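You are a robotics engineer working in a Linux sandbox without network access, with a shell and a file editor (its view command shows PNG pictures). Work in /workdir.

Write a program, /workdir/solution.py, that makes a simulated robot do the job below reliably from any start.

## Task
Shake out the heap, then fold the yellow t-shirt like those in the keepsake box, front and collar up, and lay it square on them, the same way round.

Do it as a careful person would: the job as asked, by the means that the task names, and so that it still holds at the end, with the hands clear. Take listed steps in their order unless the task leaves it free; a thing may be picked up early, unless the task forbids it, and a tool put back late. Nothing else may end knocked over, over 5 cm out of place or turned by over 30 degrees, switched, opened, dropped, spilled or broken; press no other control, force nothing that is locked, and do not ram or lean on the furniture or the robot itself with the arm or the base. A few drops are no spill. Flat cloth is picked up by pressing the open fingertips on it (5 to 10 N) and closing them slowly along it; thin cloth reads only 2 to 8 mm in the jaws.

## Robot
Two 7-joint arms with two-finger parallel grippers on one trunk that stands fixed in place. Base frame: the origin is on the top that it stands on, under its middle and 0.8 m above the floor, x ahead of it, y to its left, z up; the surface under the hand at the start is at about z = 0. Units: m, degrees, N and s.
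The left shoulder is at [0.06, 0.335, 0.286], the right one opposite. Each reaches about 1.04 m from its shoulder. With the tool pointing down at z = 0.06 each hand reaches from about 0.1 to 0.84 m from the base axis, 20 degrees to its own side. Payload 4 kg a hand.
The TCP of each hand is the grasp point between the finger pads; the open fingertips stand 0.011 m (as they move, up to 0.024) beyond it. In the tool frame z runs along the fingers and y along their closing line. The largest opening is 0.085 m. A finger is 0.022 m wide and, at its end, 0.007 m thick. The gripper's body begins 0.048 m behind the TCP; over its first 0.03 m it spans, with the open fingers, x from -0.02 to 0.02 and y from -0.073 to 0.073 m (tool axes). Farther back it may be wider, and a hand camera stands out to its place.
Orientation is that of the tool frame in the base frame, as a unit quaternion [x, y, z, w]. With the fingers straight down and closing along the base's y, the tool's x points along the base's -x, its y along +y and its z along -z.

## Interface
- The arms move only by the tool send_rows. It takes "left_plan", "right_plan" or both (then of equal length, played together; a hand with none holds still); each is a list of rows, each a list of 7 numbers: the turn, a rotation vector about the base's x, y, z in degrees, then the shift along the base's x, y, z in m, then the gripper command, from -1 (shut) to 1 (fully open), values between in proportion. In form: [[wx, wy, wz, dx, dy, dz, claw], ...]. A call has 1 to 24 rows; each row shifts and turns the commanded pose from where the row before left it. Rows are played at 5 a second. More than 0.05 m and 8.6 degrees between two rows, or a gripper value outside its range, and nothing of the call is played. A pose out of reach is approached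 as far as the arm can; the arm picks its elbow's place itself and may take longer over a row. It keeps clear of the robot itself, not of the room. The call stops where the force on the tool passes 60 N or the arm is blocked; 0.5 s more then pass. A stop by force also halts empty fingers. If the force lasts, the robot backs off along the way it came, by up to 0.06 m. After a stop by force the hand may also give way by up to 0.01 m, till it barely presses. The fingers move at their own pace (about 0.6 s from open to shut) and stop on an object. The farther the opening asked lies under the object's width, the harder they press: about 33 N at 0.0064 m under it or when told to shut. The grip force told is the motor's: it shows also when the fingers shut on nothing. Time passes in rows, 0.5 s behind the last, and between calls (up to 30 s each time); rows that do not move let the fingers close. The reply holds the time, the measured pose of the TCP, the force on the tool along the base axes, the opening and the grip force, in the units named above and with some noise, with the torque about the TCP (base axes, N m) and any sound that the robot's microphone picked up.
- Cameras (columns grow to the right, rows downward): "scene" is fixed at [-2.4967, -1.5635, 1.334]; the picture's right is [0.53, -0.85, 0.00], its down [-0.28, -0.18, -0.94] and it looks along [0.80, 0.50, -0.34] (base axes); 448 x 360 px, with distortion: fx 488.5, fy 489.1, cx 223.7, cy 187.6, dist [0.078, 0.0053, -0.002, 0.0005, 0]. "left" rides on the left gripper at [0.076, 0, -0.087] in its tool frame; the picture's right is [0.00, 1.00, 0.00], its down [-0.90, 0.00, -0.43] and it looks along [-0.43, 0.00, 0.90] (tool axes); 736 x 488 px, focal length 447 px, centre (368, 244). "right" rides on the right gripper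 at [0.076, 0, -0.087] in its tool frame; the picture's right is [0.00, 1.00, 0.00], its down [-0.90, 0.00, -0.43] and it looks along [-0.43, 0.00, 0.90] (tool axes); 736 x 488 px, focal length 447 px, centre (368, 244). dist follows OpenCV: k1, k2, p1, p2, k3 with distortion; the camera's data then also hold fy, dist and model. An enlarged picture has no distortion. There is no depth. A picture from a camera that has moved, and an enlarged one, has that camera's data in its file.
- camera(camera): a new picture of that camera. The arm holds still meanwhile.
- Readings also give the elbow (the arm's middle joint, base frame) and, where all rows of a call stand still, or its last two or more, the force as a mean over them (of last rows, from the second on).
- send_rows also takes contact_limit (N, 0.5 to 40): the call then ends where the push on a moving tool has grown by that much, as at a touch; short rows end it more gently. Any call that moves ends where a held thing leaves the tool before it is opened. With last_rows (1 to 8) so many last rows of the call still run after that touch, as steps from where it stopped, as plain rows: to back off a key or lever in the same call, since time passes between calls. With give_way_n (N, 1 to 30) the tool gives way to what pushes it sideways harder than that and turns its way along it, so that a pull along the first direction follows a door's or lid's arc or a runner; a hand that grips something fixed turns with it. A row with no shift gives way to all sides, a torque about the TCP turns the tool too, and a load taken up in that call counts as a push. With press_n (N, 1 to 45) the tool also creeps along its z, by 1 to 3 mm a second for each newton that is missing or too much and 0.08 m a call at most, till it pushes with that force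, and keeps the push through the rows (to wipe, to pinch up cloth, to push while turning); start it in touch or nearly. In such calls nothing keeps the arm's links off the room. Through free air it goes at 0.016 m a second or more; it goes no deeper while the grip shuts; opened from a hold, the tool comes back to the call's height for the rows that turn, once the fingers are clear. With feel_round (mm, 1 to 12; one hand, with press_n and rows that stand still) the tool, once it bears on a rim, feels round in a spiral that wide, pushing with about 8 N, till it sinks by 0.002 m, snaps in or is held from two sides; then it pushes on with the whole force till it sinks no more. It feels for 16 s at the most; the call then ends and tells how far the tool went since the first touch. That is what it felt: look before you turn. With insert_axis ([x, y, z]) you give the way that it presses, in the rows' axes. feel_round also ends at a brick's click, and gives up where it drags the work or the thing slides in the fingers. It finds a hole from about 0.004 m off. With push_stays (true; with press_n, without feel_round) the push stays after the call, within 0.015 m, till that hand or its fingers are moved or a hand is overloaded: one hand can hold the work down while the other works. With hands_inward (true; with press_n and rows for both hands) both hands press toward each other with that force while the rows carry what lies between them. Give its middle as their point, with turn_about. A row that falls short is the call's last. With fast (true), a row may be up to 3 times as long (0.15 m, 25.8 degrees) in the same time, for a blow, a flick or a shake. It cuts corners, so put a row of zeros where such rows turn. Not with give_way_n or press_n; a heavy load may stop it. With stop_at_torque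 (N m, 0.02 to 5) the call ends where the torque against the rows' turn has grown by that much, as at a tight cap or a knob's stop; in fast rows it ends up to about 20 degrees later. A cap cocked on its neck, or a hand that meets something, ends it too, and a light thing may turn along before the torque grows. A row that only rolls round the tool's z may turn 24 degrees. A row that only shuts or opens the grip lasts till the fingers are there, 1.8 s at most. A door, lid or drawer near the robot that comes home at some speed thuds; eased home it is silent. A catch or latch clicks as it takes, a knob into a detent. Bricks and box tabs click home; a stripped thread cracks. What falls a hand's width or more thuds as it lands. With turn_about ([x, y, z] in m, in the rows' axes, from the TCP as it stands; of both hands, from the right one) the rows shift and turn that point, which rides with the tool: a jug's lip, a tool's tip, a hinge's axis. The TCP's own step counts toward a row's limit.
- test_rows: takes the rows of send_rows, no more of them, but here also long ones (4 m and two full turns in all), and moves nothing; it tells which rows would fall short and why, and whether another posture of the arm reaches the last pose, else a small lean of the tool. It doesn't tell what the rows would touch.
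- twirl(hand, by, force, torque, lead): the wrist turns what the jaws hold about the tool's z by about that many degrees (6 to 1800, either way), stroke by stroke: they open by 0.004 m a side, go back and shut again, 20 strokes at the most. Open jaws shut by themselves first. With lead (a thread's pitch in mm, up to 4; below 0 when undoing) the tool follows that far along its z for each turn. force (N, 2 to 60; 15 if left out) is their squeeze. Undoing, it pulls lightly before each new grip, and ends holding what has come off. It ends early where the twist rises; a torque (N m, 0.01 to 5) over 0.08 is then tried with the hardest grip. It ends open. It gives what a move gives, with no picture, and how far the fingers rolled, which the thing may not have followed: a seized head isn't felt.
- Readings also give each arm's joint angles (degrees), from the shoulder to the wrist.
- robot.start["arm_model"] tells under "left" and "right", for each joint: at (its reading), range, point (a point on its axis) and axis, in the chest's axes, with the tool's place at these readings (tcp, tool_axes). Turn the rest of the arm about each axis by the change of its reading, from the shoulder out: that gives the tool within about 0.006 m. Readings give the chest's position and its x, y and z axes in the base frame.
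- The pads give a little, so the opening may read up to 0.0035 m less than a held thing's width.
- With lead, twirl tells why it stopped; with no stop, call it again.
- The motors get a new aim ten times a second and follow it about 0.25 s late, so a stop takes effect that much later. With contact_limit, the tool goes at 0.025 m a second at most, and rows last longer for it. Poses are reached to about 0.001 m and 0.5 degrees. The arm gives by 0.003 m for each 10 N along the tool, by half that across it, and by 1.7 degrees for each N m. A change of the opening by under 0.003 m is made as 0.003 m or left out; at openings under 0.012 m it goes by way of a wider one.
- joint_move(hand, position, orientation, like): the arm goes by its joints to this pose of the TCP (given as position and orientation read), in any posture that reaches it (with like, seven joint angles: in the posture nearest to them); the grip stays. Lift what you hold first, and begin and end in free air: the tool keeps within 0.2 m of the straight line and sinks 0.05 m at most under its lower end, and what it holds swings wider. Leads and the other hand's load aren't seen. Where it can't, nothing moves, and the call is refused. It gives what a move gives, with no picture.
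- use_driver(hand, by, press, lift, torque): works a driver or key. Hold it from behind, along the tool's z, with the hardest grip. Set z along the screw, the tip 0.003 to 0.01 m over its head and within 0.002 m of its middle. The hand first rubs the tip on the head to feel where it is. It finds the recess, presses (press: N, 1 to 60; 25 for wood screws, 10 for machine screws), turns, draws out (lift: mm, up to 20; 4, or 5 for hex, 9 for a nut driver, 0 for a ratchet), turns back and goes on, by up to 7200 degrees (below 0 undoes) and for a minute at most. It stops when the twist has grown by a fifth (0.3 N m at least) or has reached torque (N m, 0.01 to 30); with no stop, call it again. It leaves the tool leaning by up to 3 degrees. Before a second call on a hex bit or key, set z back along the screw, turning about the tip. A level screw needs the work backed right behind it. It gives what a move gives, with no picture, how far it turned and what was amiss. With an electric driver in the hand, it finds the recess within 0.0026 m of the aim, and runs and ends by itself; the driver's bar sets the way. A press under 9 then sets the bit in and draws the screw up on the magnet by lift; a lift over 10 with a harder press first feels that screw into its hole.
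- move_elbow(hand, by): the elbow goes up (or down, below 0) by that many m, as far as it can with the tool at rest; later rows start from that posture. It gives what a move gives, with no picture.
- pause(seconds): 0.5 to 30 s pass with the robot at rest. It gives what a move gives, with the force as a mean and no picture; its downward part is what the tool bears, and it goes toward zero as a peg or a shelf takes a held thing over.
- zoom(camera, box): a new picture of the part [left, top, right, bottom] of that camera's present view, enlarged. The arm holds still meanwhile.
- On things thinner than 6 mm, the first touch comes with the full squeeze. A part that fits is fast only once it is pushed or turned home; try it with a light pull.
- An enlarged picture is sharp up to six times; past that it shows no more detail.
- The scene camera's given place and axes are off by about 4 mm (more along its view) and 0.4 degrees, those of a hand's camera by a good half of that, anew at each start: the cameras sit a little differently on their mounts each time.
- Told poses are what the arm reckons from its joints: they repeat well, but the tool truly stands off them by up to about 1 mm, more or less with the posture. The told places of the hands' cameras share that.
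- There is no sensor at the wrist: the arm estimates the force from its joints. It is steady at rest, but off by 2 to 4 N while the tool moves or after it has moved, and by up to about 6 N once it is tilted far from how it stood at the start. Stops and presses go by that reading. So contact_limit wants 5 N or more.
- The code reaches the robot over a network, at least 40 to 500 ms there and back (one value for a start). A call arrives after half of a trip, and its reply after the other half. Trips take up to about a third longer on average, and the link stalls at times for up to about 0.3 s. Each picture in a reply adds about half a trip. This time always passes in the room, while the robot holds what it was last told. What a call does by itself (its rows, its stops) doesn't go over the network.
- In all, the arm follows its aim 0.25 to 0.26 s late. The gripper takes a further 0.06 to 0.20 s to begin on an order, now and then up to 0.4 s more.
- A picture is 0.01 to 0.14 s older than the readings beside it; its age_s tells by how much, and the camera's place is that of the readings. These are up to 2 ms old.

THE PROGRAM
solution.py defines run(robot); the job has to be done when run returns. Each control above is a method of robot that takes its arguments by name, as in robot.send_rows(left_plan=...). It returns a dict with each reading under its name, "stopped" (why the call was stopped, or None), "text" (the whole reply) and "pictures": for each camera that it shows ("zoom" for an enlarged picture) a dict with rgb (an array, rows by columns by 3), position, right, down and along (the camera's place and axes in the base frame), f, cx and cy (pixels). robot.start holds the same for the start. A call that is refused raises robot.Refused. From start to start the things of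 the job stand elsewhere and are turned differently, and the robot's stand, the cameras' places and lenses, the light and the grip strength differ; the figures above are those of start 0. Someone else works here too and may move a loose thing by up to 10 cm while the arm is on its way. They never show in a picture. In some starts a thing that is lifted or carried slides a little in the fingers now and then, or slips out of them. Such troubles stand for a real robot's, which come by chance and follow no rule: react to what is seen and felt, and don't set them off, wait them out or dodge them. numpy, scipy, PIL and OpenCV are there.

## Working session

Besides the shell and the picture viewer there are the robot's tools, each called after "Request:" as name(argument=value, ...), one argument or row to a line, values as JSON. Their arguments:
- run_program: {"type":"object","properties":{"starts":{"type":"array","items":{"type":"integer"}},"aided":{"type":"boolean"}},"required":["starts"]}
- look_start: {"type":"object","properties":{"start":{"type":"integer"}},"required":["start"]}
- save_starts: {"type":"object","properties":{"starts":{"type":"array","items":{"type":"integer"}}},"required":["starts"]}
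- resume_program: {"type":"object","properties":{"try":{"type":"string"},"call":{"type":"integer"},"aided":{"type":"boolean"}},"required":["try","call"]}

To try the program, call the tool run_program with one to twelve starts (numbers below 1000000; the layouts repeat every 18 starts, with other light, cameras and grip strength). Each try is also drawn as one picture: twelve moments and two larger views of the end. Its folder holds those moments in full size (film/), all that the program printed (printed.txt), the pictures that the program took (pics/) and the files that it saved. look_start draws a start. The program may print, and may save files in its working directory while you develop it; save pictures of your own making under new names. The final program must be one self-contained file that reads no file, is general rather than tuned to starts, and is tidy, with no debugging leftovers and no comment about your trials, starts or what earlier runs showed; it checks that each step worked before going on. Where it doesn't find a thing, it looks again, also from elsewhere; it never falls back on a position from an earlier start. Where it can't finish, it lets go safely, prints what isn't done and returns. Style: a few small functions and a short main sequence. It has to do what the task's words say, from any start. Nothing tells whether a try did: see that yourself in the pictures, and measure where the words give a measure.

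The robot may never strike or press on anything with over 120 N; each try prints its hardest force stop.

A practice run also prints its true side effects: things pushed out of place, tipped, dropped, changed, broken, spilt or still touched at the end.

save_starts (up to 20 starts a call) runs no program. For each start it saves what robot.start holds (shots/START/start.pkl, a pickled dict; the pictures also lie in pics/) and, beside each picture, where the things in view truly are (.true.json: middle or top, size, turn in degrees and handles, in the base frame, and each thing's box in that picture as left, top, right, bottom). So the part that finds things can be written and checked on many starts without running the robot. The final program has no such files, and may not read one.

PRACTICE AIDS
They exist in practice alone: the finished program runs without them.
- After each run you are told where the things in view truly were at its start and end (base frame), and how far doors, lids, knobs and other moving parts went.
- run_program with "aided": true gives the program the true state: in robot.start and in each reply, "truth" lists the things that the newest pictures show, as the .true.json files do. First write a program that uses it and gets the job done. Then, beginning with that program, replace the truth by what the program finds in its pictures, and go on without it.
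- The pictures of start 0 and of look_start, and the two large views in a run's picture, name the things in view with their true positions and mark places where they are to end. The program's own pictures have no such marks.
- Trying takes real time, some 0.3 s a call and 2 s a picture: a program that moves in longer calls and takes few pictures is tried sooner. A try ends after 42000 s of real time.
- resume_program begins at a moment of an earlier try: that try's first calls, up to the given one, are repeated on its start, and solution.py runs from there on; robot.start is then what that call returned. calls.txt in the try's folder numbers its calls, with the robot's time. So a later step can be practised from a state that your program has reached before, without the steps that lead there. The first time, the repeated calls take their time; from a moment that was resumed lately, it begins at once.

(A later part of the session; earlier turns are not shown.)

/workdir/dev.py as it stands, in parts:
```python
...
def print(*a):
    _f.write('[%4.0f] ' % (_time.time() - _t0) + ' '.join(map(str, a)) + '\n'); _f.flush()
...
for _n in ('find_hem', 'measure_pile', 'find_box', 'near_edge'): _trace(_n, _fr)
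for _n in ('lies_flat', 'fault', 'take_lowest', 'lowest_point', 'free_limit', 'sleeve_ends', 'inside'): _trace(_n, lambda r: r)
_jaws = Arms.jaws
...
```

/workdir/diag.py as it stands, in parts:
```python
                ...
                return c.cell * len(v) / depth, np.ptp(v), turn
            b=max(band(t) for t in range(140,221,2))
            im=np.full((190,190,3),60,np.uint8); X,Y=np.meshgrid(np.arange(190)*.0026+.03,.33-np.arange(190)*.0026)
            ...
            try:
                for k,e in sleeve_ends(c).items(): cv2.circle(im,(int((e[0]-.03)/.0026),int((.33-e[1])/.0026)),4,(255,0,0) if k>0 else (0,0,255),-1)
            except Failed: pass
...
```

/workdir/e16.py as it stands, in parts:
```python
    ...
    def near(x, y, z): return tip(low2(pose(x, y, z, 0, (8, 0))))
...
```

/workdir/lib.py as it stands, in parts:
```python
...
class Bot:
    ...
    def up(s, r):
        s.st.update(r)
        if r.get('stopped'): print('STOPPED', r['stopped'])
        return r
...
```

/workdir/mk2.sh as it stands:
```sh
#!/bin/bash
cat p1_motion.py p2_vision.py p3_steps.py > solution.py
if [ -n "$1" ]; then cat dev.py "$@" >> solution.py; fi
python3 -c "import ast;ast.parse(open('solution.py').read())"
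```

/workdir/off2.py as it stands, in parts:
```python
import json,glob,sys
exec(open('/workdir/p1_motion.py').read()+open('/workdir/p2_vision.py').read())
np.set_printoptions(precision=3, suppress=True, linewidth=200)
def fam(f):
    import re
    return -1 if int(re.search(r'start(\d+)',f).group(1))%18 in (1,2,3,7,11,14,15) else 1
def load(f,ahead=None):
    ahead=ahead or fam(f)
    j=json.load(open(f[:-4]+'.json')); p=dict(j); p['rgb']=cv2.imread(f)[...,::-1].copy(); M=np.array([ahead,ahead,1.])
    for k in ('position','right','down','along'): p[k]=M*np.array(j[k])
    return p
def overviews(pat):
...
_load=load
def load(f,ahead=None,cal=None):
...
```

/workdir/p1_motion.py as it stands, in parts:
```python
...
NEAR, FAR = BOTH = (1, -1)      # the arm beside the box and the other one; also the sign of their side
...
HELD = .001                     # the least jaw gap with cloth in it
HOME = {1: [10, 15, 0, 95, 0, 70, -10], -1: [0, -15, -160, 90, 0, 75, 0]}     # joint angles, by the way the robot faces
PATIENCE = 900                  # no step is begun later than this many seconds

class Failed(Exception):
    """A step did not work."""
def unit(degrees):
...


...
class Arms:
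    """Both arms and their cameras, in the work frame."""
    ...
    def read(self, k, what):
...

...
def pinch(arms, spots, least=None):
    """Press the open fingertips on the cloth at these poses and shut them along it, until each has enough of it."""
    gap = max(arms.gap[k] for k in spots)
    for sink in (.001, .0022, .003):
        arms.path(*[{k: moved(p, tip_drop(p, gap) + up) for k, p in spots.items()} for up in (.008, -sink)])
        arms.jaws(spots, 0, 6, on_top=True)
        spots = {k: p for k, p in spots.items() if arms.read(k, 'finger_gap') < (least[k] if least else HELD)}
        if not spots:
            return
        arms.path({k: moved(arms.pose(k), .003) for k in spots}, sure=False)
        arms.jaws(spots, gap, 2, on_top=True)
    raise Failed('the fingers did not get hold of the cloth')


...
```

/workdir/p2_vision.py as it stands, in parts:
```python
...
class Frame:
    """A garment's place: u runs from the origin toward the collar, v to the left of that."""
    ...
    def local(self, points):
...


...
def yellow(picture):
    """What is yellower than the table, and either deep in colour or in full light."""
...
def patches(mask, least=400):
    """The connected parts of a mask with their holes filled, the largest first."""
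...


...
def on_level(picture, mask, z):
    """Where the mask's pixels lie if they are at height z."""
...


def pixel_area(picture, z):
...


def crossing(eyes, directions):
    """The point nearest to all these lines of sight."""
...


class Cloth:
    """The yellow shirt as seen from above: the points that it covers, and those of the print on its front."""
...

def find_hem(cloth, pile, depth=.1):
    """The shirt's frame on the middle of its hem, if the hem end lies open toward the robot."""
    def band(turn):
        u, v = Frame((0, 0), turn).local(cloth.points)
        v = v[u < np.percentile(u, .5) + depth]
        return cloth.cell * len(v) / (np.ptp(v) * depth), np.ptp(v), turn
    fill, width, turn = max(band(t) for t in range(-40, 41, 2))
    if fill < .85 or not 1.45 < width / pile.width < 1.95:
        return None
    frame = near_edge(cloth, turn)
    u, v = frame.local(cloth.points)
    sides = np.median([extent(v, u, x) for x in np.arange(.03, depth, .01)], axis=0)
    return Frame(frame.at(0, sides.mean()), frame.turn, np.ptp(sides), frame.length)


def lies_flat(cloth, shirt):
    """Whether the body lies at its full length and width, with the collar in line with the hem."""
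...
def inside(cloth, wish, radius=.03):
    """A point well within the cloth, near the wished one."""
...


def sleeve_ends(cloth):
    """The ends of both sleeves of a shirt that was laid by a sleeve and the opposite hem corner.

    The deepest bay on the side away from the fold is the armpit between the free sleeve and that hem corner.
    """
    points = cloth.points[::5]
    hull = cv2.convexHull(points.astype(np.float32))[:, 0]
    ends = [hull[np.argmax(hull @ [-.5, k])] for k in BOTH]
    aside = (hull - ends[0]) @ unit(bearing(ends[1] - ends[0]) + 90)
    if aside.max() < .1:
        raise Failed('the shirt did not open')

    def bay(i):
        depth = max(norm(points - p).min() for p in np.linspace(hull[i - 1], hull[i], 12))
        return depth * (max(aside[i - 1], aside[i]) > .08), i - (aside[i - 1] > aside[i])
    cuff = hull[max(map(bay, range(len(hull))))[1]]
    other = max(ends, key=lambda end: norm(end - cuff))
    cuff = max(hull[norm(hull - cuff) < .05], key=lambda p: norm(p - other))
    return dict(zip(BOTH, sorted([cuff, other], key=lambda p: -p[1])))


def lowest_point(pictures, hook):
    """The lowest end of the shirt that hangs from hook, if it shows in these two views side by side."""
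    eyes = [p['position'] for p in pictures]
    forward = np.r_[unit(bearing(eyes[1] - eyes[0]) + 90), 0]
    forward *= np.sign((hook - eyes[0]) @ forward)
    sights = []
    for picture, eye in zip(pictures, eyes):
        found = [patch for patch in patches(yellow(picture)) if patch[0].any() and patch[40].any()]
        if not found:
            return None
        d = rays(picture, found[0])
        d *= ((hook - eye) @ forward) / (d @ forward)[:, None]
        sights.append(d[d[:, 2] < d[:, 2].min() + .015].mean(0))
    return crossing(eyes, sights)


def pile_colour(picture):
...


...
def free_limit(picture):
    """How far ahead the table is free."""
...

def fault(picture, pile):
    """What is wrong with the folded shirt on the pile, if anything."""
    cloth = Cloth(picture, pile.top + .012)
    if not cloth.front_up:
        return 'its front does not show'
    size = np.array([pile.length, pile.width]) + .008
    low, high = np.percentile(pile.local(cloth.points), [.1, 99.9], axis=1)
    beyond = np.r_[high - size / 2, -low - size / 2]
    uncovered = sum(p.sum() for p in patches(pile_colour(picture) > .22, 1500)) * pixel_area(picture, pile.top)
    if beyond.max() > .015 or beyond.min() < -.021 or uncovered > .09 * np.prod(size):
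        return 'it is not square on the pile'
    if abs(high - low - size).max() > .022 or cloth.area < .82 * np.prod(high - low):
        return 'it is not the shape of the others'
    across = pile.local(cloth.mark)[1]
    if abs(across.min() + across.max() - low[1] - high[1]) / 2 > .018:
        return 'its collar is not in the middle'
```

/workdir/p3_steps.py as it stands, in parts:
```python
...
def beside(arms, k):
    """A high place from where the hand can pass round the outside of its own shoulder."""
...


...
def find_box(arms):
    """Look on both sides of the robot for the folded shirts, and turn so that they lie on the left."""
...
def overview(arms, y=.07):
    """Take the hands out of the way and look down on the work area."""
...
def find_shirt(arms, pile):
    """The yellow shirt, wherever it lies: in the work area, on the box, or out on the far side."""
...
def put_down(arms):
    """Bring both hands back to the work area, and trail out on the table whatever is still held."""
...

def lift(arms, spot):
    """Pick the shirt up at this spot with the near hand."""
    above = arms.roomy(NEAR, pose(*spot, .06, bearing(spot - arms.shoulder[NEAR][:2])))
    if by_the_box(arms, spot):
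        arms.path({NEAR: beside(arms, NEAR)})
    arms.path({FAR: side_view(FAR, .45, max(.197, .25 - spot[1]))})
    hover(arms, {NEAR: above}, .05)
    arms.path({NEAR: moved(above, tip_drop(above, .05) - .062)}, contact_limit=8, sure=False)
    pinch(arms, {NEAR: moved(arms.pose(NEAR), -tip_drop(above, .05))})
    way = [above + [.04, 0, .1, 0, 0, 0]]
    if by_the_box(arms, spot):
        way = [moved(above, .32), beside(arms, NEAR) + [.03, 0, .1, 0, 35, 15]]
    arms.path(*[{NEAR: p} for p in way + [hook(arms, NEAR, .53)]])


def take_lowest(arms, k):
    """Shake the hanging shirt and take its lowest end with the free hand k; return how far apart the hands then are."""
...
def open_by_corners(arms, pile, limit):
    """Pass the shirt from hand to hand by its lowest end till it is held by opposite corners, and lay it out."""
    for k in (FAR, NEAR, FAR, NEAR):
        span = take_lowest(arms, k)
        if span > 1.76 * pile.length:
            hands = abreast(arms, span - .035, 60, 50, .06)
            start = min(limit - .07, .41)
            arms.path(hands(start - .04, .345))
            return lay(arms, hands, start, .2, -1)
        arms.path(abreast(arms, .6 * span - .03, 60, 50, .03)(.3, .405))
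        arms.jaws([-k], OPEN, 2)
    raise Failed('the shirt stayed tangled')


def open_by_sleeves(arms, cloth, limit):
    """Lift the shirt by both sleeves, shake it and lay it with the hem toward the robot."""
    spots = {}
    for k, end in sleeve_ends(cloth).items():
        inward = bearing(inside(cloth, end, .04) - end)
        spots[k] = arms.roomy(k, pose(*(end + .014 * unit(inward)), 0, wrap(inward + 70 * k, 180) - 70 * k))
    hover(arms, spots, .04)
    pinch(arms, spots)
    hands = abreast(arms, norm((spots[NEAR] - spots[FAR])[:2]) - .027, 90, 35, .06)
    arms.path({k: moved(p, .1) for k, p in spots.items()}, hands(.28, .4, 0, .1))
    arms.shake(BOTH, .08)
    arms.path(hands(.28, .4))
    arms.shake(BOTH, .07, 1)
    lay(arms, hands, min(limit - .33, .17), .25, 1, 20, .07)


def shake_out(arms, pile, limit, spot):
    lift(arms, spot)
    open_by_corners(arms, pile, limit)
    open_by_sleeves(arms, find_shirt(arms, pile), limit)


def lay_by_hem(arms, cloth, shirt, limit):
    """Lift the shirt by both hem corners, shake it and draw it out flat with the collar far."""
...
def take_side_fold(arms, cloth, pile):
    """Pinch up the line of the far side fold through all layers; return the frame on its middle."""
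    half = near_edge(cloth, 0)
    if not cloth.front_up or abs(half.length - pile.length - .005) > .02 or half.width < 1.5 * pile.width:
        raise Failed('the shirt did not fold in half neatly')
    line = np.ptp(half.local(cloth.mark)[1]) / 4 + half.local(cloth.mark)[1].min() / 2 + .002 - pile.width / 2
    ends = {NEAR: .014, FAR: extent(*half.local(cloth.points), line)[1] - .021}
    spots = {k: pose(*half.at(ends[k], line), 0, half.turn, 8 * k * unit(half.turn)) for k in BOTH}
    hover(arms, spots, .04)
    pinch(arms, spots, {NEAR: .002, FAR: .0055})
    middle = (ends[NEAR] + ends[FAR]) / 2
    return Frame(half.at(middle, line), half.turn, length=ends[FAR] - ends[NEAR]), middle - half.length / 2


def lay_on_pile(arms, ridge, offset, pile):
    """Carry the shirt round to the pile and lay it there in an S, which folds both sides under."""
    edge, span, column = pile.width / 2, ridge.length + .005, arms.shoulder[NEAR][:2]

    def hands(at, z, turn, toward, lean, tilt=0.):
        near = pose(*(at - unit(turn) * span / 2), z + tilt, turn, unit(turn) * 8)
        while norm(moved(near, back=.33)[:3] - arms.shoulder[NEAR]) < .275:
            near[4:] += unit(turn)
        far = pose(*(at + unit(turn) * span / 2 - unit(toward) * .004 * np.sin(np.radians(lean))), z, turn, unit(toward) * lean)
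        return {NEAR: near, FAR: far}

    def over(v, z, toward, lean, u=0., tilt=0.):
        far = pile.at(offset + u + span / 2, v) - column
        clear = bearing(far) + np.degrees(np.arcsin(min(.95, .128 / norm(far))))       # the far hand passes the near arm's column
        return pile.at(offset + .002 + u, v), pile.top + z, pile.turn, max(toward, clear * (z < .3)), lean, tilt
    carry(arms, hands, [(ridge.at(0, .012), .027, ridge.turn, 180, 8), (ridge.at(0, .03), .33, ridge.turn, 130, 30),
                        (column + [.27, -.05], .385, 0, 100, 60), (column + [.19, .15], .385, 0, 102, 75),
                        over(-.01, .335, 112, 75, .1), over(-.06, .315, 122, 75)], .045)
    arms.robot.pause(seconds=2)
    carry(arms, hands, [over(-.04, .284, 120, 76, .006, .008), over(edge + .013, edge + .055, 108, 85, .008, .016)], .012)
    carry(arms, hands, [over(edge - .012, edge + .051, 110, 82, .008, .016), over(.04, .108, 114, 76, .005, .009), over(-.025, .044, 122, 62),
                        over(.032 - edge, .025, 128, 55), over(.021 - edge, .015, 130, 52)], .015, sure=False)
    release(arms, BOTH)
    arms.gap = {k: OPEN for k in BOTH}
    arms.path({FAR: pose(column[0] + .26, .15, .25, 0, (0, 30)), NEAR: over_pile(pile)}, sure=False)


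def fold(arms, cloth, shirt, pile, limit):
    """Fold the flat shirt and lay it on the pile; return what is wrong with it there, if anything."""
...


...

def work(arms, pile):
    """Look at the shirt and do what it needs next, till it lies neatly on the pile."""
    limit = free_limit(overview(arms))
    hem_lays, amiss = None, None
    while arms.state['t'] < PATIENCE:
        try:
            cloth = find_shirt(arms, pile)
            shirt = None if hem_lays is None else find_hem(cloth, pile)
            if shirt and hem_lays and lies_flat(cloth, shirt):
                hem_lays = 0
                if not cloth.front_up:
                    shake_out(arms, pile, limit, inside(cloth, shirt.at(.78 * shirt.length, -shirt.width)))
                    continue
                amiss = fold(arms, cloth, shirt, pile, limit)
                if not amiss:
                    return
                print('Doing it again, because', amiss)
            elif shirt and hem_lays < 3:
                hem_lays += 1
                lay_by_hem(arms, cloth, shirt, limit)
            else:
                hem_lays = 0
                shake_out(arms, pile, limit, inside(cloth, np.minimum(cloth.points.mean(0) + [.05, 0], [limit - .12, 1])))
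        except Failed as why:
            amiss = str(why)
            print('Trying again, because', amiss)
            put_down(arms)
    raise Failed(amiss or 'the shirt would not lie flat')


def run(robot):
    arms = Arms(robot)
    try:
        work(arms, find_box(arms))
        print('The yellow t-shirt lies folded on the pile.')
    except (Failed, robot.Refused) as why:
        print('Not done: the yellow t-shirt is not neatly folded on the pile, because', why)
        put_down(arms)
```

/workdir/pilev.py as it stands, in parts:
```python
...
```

View /workdir/my/a.png

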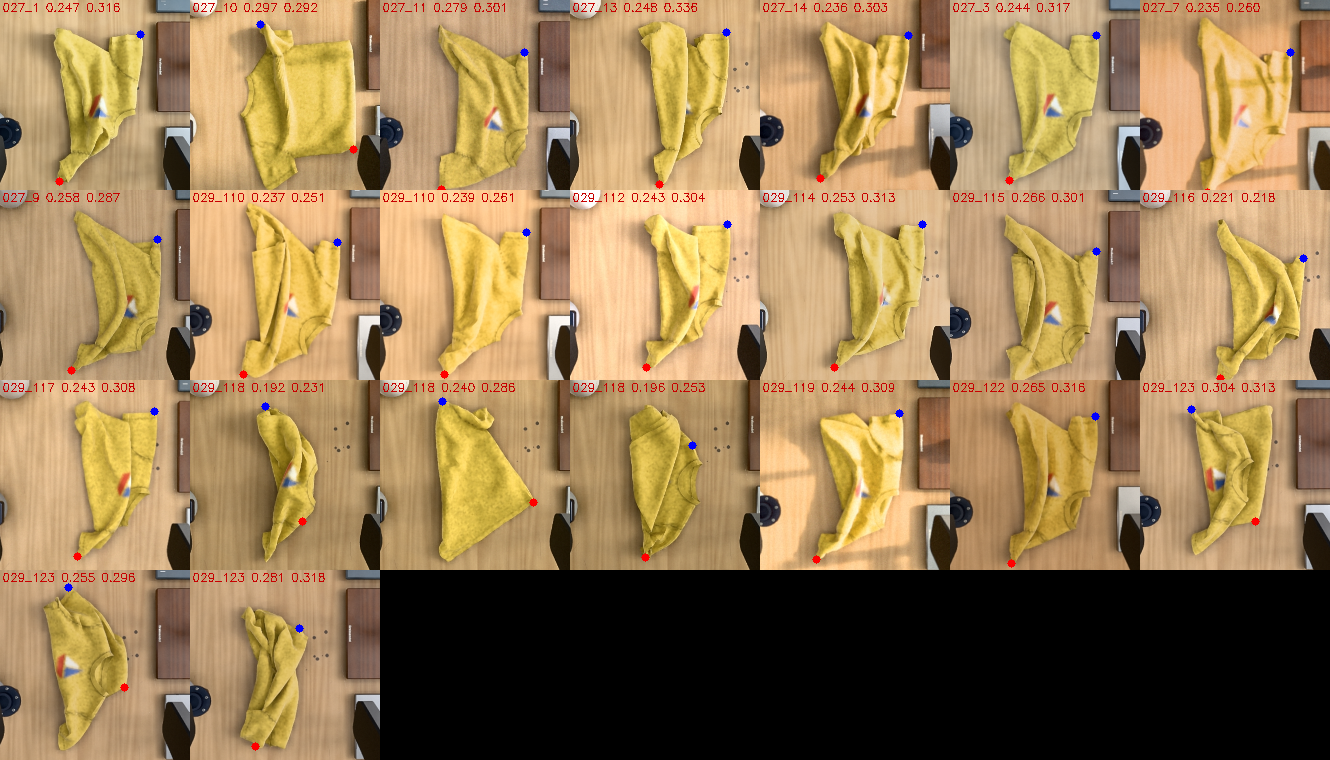

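```bash
cd /workdir; cp p1_motion.py my/p1_029.py; cp p2_vision.py my/p2_029.py; cp p3_steps.py my/p3_029.py; python3 - <<'E'
def sub(f,a,b):
    s=open(f).read(); assert s.count(a)==1,(f,a,s.count(a)); open(f,'w').write(s.replace(a,b))
# pinch
sub('p1_motion.py','''    for sink in (.001, .0022, .003):
''','''    for sink, share in ((.001, 1), (.0022, .8), (.003, 0)):
''')
sub('p1_motion.py',"< (least[k] if least else HELD)}","< HELD + (share * least[k] if least else 0)}")
sub('p1_motion.py','''PATIENCE = 900                  # no step is begun later than this many seconds''','''THIN = .009                     # the widest jaw gap on a single corner of the shirt
PATIENCE = 1300                 # no step is begun later than this many seconds''')
# vision
sub('p2_vision.py','''def find_hem(cloth, pile, depth=.1):
    """The shirt's frame on the middle of its hem, if the hem end lies open toward the robot."""
    def band(turn):
        u, v = Frame((0, 0), turn).local(cloth.points)
        v = v[u < np.percentile(u, .5) + depth]
        return cloth.cell * len(v) / (np.ptp(v) * depth), np.ptp(v), turn
    fill, width, turn = max(band(t) for t in range(-40, 41, 2))
''','''def squarest_end(cloth, turns, depth):
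    """Of the cloth's ends that face away from these directions, the squarest: its fill, width and direction."""
    def band(turn):
        u, v = Frame((0, 0), turn).local(cloth.points)
        v = v[u < np.percentile(u, .5) + depth]
        return cloth.cell * len(v) / (np.ptp(v) * depth), np.ptp(v), turn
    return max(map(band, turns))


def find_hem(cloth, pile, depth=.1):
    """The shirt's frame on the middle of its hem, if the hem end lies open toward the robot."""
    fill, width, turn = squarest_end(cloth, range(-40, 41, 2), depth)
''')
sub('p2_vision.py','''def sleeve_ends(cloth):
    """The ends of both sleeves of a shirt that was laid by a sleeve and the opposite hem corner.

    The deepest bay on the side away from the fold is the armpit between the free sleeve and that hem corner.
    """
''','''def sleeve_ends(cloth, pile):
    """The ends of both sleeves of a shirt that was laid by two far corners.

    If the hem lies along the far side, these corners were the sleeves. Else they were a sleeve and a hem
    corner, and the deepest bay on the far side is the armpit between that corner and the free sleeve.
    """
''')
sub('p2_vision.py','''        raise Failed('the shirt did not open')
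''','''        raise Failed('the shirt did not open')
    fill, width, _ = squarest_end(cloth, range(164, 197, 2), .03)
    if fill > .9 and width > 1.55 * pile.width:
        return dict(zip(BOTH, ends))
''')
sub('p2_vision.py','''    sights = []
    for picture, eye in zip(pictures, eyes):''','''    bottoms = []
    for picture, eye in zip(pictures, eyes):''')
sub('p2_vision.py','''        sights.append(d[d[:, 2] < d[:, 2].min() + .015].mean(0))
    return crossing(eyes, sights)
''','''        bottoms.append(d[d[:, 2] < d[:, 2].min() + .015])
    side = np.sign(sum(2 * np.median(b[:, 0]) - b[:, 0].min() - b[:, 0].max() for b in bottoms))      # of two ends, the fuller
    return crossing(eyes, [b[side * b[:, 0] > (side * b[:, 0]).max() - .04].mean(0) for b in bottoms])
''')
s=open('p2_vision.py').read(); a=s.index('def fault(')
s=s[:a]+'''def roughness(picture, pile):
    """How sharply the brightness steps along lines across the plain part of the folded shirt, as it does at a crease."""
    size = pixel_area(picture, pile.top) ** .5
    plain = cv2.distanceTransform(yellow(picture).astype(np.uint8), cv2.DIST_L2, 3) * size > .011
    light, steps = np.log(picture['rgb'][..., :2].mean(2) + 5), []
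    for turn in range(0, 180, 10):
        along, across = Frame((0, 0), turn).local(np.mgrid[-20:21, -20:21].T * size)
        kernel = across * np.exp(-(across / .0016) ** 2 - (along / .012) ** 2)
        steps.append(abs(cv2.filter2D(light, -1, 2 * kernel / abs(kernel).sum()))[plain])
    u, v = pile.local(on_level(picture, plain, pile.top))
    return np.percentile(np.max(steps, axis=0)[u < .05 * (abs(v) > .068)], 99)


def fault(picture, pile):
    """What is wrong with the folded shirt on the pile, if anything."""
    cloth = Cloth(picture, pile.top + .012)
    if not cloth.front_up:
        return 'its front does not show'
    size = np.array([pile.length, pile.width]) + .008
    low, high = np.percentile(pile.local(cloth.points), [.1, 99.9], axis=1)
    beyond = np.r_[high - size / 2, -low - size / 2]
    uncovered = sum(p.sum() for p in patches(pile_colour(picture) > .22, 1500)) * pixel_area(picture, pile.top)
    if beyond.max() > .014 or beyond.min() < -.019 or uncovered > .07 * np.prod(size):
        return 'it is not square on the pile'
    if abs(high - low - size).max() > .02 or cloth.area < .86 * np.prod(high - low):
        return 'it is not the shape of the others'
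    across = pile.local(cloth.mark)[1]
    if abs(across.min() + across.max() - low[1] - high[1]) / 2 > .015:
        return 'its collar is not in the middle'
    if roughness(picture, pile) > .1:
        return 'it is creased'
'''
open('p2_vision.py','w').write(s)
# steps
sub('p3_steps.py','''def lift(arms, spot):''','''def handhold(cloth, pile, limit):
    """Where to pick the shirt up: by the wearer's right shoulder, if that can be told, it comes to lie front up."""
    wish = cloth.points.mean(0) + [.05, 0]
    if cloth.front_up:
        wish = cloth.mark.mean(0) + [.07, .07]
    elif cloth.area > 2.8 * pile.width * pile.length:
        wish += [.05, -.13]
    return inside(cloth, np.minimum(wish, [limit - .1, 1]))


def lift(arms, spot):''')
sub('p3_steps.py',"beside(arms, NEAR) + [.03, 0, .1, 0, 35, 15]]","beside(arms, NEAR) + [.01, -.02, .11, 0, 35, 15]]")
sub('p3_steps.py','''    for k in (FAR, NEAR, FAR, NEAR):
        span = take_lowest(arms, k)
        if span > 1.76 * pile.length:
''','''    for k in (FAR, NEAR) * 3:
        span = take_lowest(arms, k)
        if span > 1.76 * pile.length and max(arms.read(hand, 'finger_gap') for hand in BOTH) < THIN:
''')
sub('p3_steps.py','''def open_by_sleeves(arms, cloth, limit):
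    """Lift the shirt by both sleeves, shake it and lay it with the hem toward the robot."""
    spots = {}
    for k, end in sleeve_ends(cloth).items():''','''def open_by_sleeves(arms, cloth, pile, limit):
    """Lift the shirt by both sleeves, shake it and lay it with the hem toward the robot."""
    spots = {}
    for k, end in sleeve_ends(cloth, pile).items():''')
sub('p3_steps.py','''def shake_out(arms, pile, limit, spot):
    lift(arms, spot)
    open_by_corners(arms, pile, limit)
    open_by_sleeves(arms, find_shirt(arms, pile), limit)
''','''def shake_out(arms, cloth, pile, limit):
    lift(arms, handhold(cloth, pile, limit))
    open_by_corners(arms, pile, limit)
    open_by_sleeves(arms, find_shirt(arms, pile), pile, limit)
''')
sub('p3_steps.py',"ends = {NEAR: .014,","ends = {NEAR: .015,")
sub('p3_steps.py',"{NEAR: .002, FAR: .0055}","{NEAR: .0015, FAR: .004}")
sub('p3_steps.py',"ridge.length + .005, arms","ridge.length + .004, arms")
sub('p3_steps.py','''            near[4:] += unit(turn)
''','''            near += [*(.00013 * unit(turn)), 0, 0, *unit(turn)]
''')
sub('p3_steps.py',"offset + .002 + u","offset + .004 + u")
s=open('p3_steps.py').read(); a=s.index('def work('); b=s.index('def run(')
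s=s[:a]+'''def work(arms, pile):
    """Look at the shirt and do what it needs next, till it lies neatly on the pile."""
    limit = free_limit(overview(arms))
    hem_lays = None
    while arms.state['t'] < PATIENCE:
        try:
            cloth = find_shirt(arms, pile)
            shirt = None if hem_lays is None else find_hem(cloth, pile)
            if shirt and hem_lays and cloth.front_up and lies_flat(cloth, shirt):
                hem_lays = 0
                amiss = fold(arms, cloth, shirt, pile, limit)
                if not amiss or arms.state['t'] > PATIENCE / 2:
                    return amiss
                print('Doing it again, because', amiss)
            elif shirt and hem_lays < (3 if cloth.front_up else 1):
                hem_lays += 1
                lay_by_hem(arms, cloth, shirt, limit)
            else:
                hem_lays = 0
                shake_out(arms, cloth, pile, limit)
        except Failed as why:
            print('Trying again, because', why)
            put_down(arms)
    return 'it would not lie flat and fold neatly'


def run(robot):
    arms = Arms(robot)
    try:
        amiss = work(arms, find_box(arms))
    except (Failed, robot.Refused) as why:
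        amiss = why
        put_down(arms)
    print(f'Not done: the yellow t-shirt is not neatly folded on the pile, because {amiss}.' if amiss
          else 'The yellow t-shirt lies folded on the pile.')
'''
open('p3_steps.py','w').write(s)
sub('diag.py','sleeve_ends(c)','sleeve_ends(c,Frame((0,0),0,.172,.19))')
sub('diag.py',"b=max(band(t) for t in range(140,221,2))","b=squarest_end(c,range(164,197,2),.03); print(d[5:],np.array(b))")
sub('dev.py',"'lies_flat', 'fault',","'lies_flat', 'roughness', 'fault',")
E
python3 diag.py '027*' '029*' | tr '\n' ';'
cat > chk.py <<'E'
exec(open('pilev.py').read())
import re
for d in [x for a in sys.argv[1:] for x in sorted(glob.glob('runs/'+a))]:
    L=open(d+'/log.txt').read(); m=re.findall(r'measure_pile \[([^\]]*)\]',L)
    ov=overviews(d)
    if ov: c=Cloth(load(ov[0]),.006); print(d[5:],'heap print %.1f'%(c.cell*len(c.mark)*1e4),end=' ')
    if not m or '>> fault' not in L: print(); continue
    P=list(map(float,m[-1].split())); near='left' if fam(d)>0 else 'right'
    fs=sorted(glob.glob(d+'/pics/*_%s.png'%near)); cal=[f for f in fs if '/000_' not in f][0]
    p=load(fs[-1],cal=cal); pile=Frame(P[:2],P[2],P[3],P[4],P[5])
    try: print('%.3f'%roughness(p,pile),fault(p,pile))
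    except Exception as e: print(e)
E
echo; python3 chk.py '026_start0' '027*' '029*' '031*'
```

```text
027_start1 [  0.98    0.228 174.   ];027_start10 [  1.032   0.289 182.   ];027_start11 [  0.926   0.299 178.   ];027_start13 [  0.955   0.228 176.   ];027_start14 [  0.934   0.241 170.   ];027_start3 [  0.989   0.22  176.   ];027_start7 [  0.942   0.243 174.   ];027_start9 [  0.945   0.265 178.   ];029_start110 [  0.974   0.237 174.   ];029_start110 [  0.965   0.243 174.   ];029_start112 [  0.916   0.241 174.   ];029_start114 [  0.983   0.216 178.   ];029_start115 [  0.942   0.268 174.   ];029_start116 [  1.029   0.218 174.   ];029_start117 [  0.947   0.246 174.   ];029_start118 [  0.852   0.219 178.   ];029_start118 [  0.828   0.099 168.   ];029_start118 [  0.805   0.222 182.   ];029_start119 [  0.884   0.216 182.   ];029_start122 [  0.925   0.214 178.   ];029_start123 [  0.969   0.312 172.   ];029_start123 [  0.937   0.157 182.   ];029_start123 [  0.864   0.318 172.   ];
026_start0 heap print 0.0 0.054 None
027_start1 heap print 0.0 0.211 it is not the shape of the others
027_start10 heap print 0.0 
027_start11 heap print 0.0 0.142 it is not square on the pile
027_start13 heap print 0.0 0.065 None
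027_start14 heap print 0.0 
027_start3 heap print 0.0 0.052 None
027_start7 heap print 0.0 0.055 it is not the shape of the others
027_start9 heap print 0.0 0.068 its front does not show
029_start110 heap print 0.0 
029_start112 heap print 0.0 0.087 None
029_start114 heap print 0.0 0.064 None
029_start115 heap print 0.0 0.152 it is creased
029_start116 heap print 0.0 0.063 it is not square on the pile
029_start117 heap print 0.0 0.051 None
029_start118 heap print 0.0 
029_start119 heap print 0.0 0.065 None
029_start122 heap print 0.0 0.234 it is not square on the pile
029_start123 heap print 0.0 
0.061 None
```

```bash
cd /workdir; sed -i 's/b=squarest_end(c,range(164,197,2),.03); print(d\[5:\],np.array(b))/b=squarest_end(c,range(164,197,2),.015); b2=squarest_end(c,range(164,197,2),.02); print(d[5:].replace("start",""),"%.2f %.3f | %.2f %.3f"%(b[:2]+b2[:2]))/' diag.py; python3 diag.py '027*' '029*' | tr '\n' ';'
```

```text
027_1 1.06 0.088 | 1.02 0.219;027_10 1.08 0.286 | 1.06 0.286;027_11 1.01 0.259 | 1.00 0.268;027_13 1.01 0.218 | 0.99 0.218;027_14 1.07 0.081 | 0.97 0.228;027_3 1.05 0.098 | 1.02 0.217;027_7 1.19 0.092 | 0.98 0.230;027_9 0.99 0.253 | 0.98 0.254;029_110 1.05 0.221 | 1.02 0.226;029_110 1.05 0.085 | 1.01 0.230;029_112 1.00 0.096 | 0.95 0.226;029_114 1.04 0.213 | 1.03 0.214;029_115 1.12 0.083 | 0.97 0.260;029_116 1.07 0.217 | 1.05 0.218;029_117 1.02 0.226 | 0.99 0.232;029_118 0.90 0.118 | 0.88 0.198;029_118 1.14 0.068 | 0.98 0.079;029_118 0.97 0.115 | 0.85 0.136;029_119 1.05 0.130 | 0.97 0.220;029_122 1.04 0.092 | 1.01 0.215;029_123 1.02 0.093 | 0.97 0.307;029_123 1.05 0.138 | 1.01 0.143;029_123 1.03 0.073 | 0.93 0.082;
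```

```bash
cd /workdir; python3 - <<'E'
def sub(f,a,b):
    s=open(f).read(); assert s.count(a)==1,(f,a,s.count(a)); open(f,'w').write(s.replace(a,b))
sub('p2_vision.py','''range(164, 197, 2), .03)
    if fill > .9 and width > 1.55 * pile.width:''','''range(164, 197, 2), .02)
    if fill * width > 1.64 * pile.width:''')
E
cat > lowchk.py <<'E'
exec(open('off2.py').read())
import re
for d in [x for a in sys.argv[1:] for x in sorted(glob.glob('runs/'+a))]:
    fs=[f for f in sorted(glob.glob(d+'/pics/*.png')) if 'scene' not in f and '000_' not in f and abs(json.load(open(f[:-4]+'.json'))['along'][2])<.6]
    old=re.findall(r'lowest_point (.*)',open(d+'/log.txt').read())
    for i,o in zip(range(0,len(fs)-1,2),old):
        cal=[f for f in sorted(glob.glob(d+'/pics/*'+fs[i][-8:])) if '/000_' not in f][0]
        P=[load(f,cal=cal) for f in fs[i:i+2]]; r=lowest_point(P,np.array([.305,.03,.53]))
        if r is not None and o!='None':
            e=(r-np.array(o.strip('[]').split(),float))*1e3
            if abs(e).max()>5: print(d[5:],i//2,o,e.round())
E
python3 lowchk.py '027*' '029*'
cat > d2.py <<'E'
PATIENCE = 1100
_fault = fault
_n = []
def fault(*a):
    _n.append(_fault(*a))
    return 'forced' if len(_n) == 1 else None
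_work = work
_find = find_shirt
def find_shirt(arms, pile):
    if arms.state['t'] > 640: arms.state['t'] = 2000; raise Failed('dev time is up')
    return _find(arms, pile)
E
./mk2.sh d2.py; tail -4 solution.py; python3 -m pyflakes solution.py 2>/dev/null | head
```

```text
027_start1 1 [0.304 0.109 0.161] [0. 6. 3.]
027_start10 1 [0.353 0.042 0.173] [-8. -6. -4.]
027_start10 4 [ 0.287 -0.061  0.306] [ 10. -13.   1.]
027_start10 5 [0.275 0.068 0.173] [36. 52. 29.]
027_start10 6 [ 0.353 -0.025  0.181] [ 5. 11. -7.]
027_start10 7 [0.334 0.109 0.171] [ 6. 11.  6.]
027_start13 1 [0.282 0.086 0.143] [-10.  -9.  -8.]
027_start14 1 [0.305 0.105 0.155] [-12. -18. -14.]
027_start3 1 [0.301 0.111 0.153] [-18. -25. -20.]
027_start7 2 [ 3.205 -6.598 -9.061] [-13598.  29745.  40346.]
027_start7 3 [0.329 0.081 0.202] [-2. 10.  4.]
029_start110 3 [0.271 0.079 0.14 ] [-14.  12.   9.]
029_start112 1 [0.285 0.082 0.162] [ 1. 13.  8.]
029_start118 1 [0.331 0.074 0.151] [42. 39. 27.]
029_start118 3 [0.24  0.063 0.157] [-14.  26.  15.]
029_start122 1 [0.287 0.078 0.151] [-13. -15. -11.]
029_start123 1 [0.347 0.101 0.168] [ 29. -19. -15.]
029_start123 4 [0.328 0.09  0.149] [-13.  21.  15.]
029_start123 5 [ 0.312 -0.006  0.287] [19. 37. -7.]
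_find = find_shirt
def find_shirt(arms, pile):
    if arms.state['t'] > 640: arms.state['t'] = 2000; raise Failed('dev time is up')
    return _find(arms, pile)
```

```bash
cd /workdir; cat > lowv.py <<'E'
exec(open('off2.py').read())
ims=[]
for a in sys.argv[1:]:
    d,i=a.split(':'); d='runs/'+d; i=2*int(i)
    fs=[f for f in sorted(glob.glob(d+'/pics/*.png')) if 'scene' not in f and '000_' not in f and abs(json.load(open(f[:-4]+'.json'))['along'][2])<.6]
    cal=[f for f in sorted(glob.glob(d+'/pics/*'+fs[i][-8:])) if '/000_' not in f][0]
    P=[load(f,cal=cal) for f in fs[i:i+2]]; r=lowest_point(P,np.array([.305,.03,.53]))
    for p in P:
        e=r-p['position']; w=e@p['along']; x,y=int(p['cx']+p['f']*(e@p['right'])/w),int(p['cy']+p['f']*(e@p['down'])/w)
        im=p['rgb'][...,::-1].copy(); cv2.circle(im,(x,y),4,(0,0,255),-1); im=np.pad(im,((200,200),(200,200),(0,0)))[y+60:y+250,max(0,x+50):max(0,x+50)+300].copy()
        cv2.putText(im,a,(2,12),0,.45,(0,0,255)); ims.append(cv2.resize(im,(225,142)))
n=6; ims+=[ims[0]*0]*(-len(ims)%n)
cv2.imwrite('my/a.png',np.vstack([np.hstack(ims[i:i+n]) for i in range(0,len(ims),n)]))
E
python3 lowv.py 027_start3:1 027_start14:1 029_start122:1 027_start13:1 029_start112:1 029_start118:1 029_start118:3 029_start123:1 027_start10:1 029_start114:1 029_start115:1 029_start117:1
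```

```text
(no output)
```

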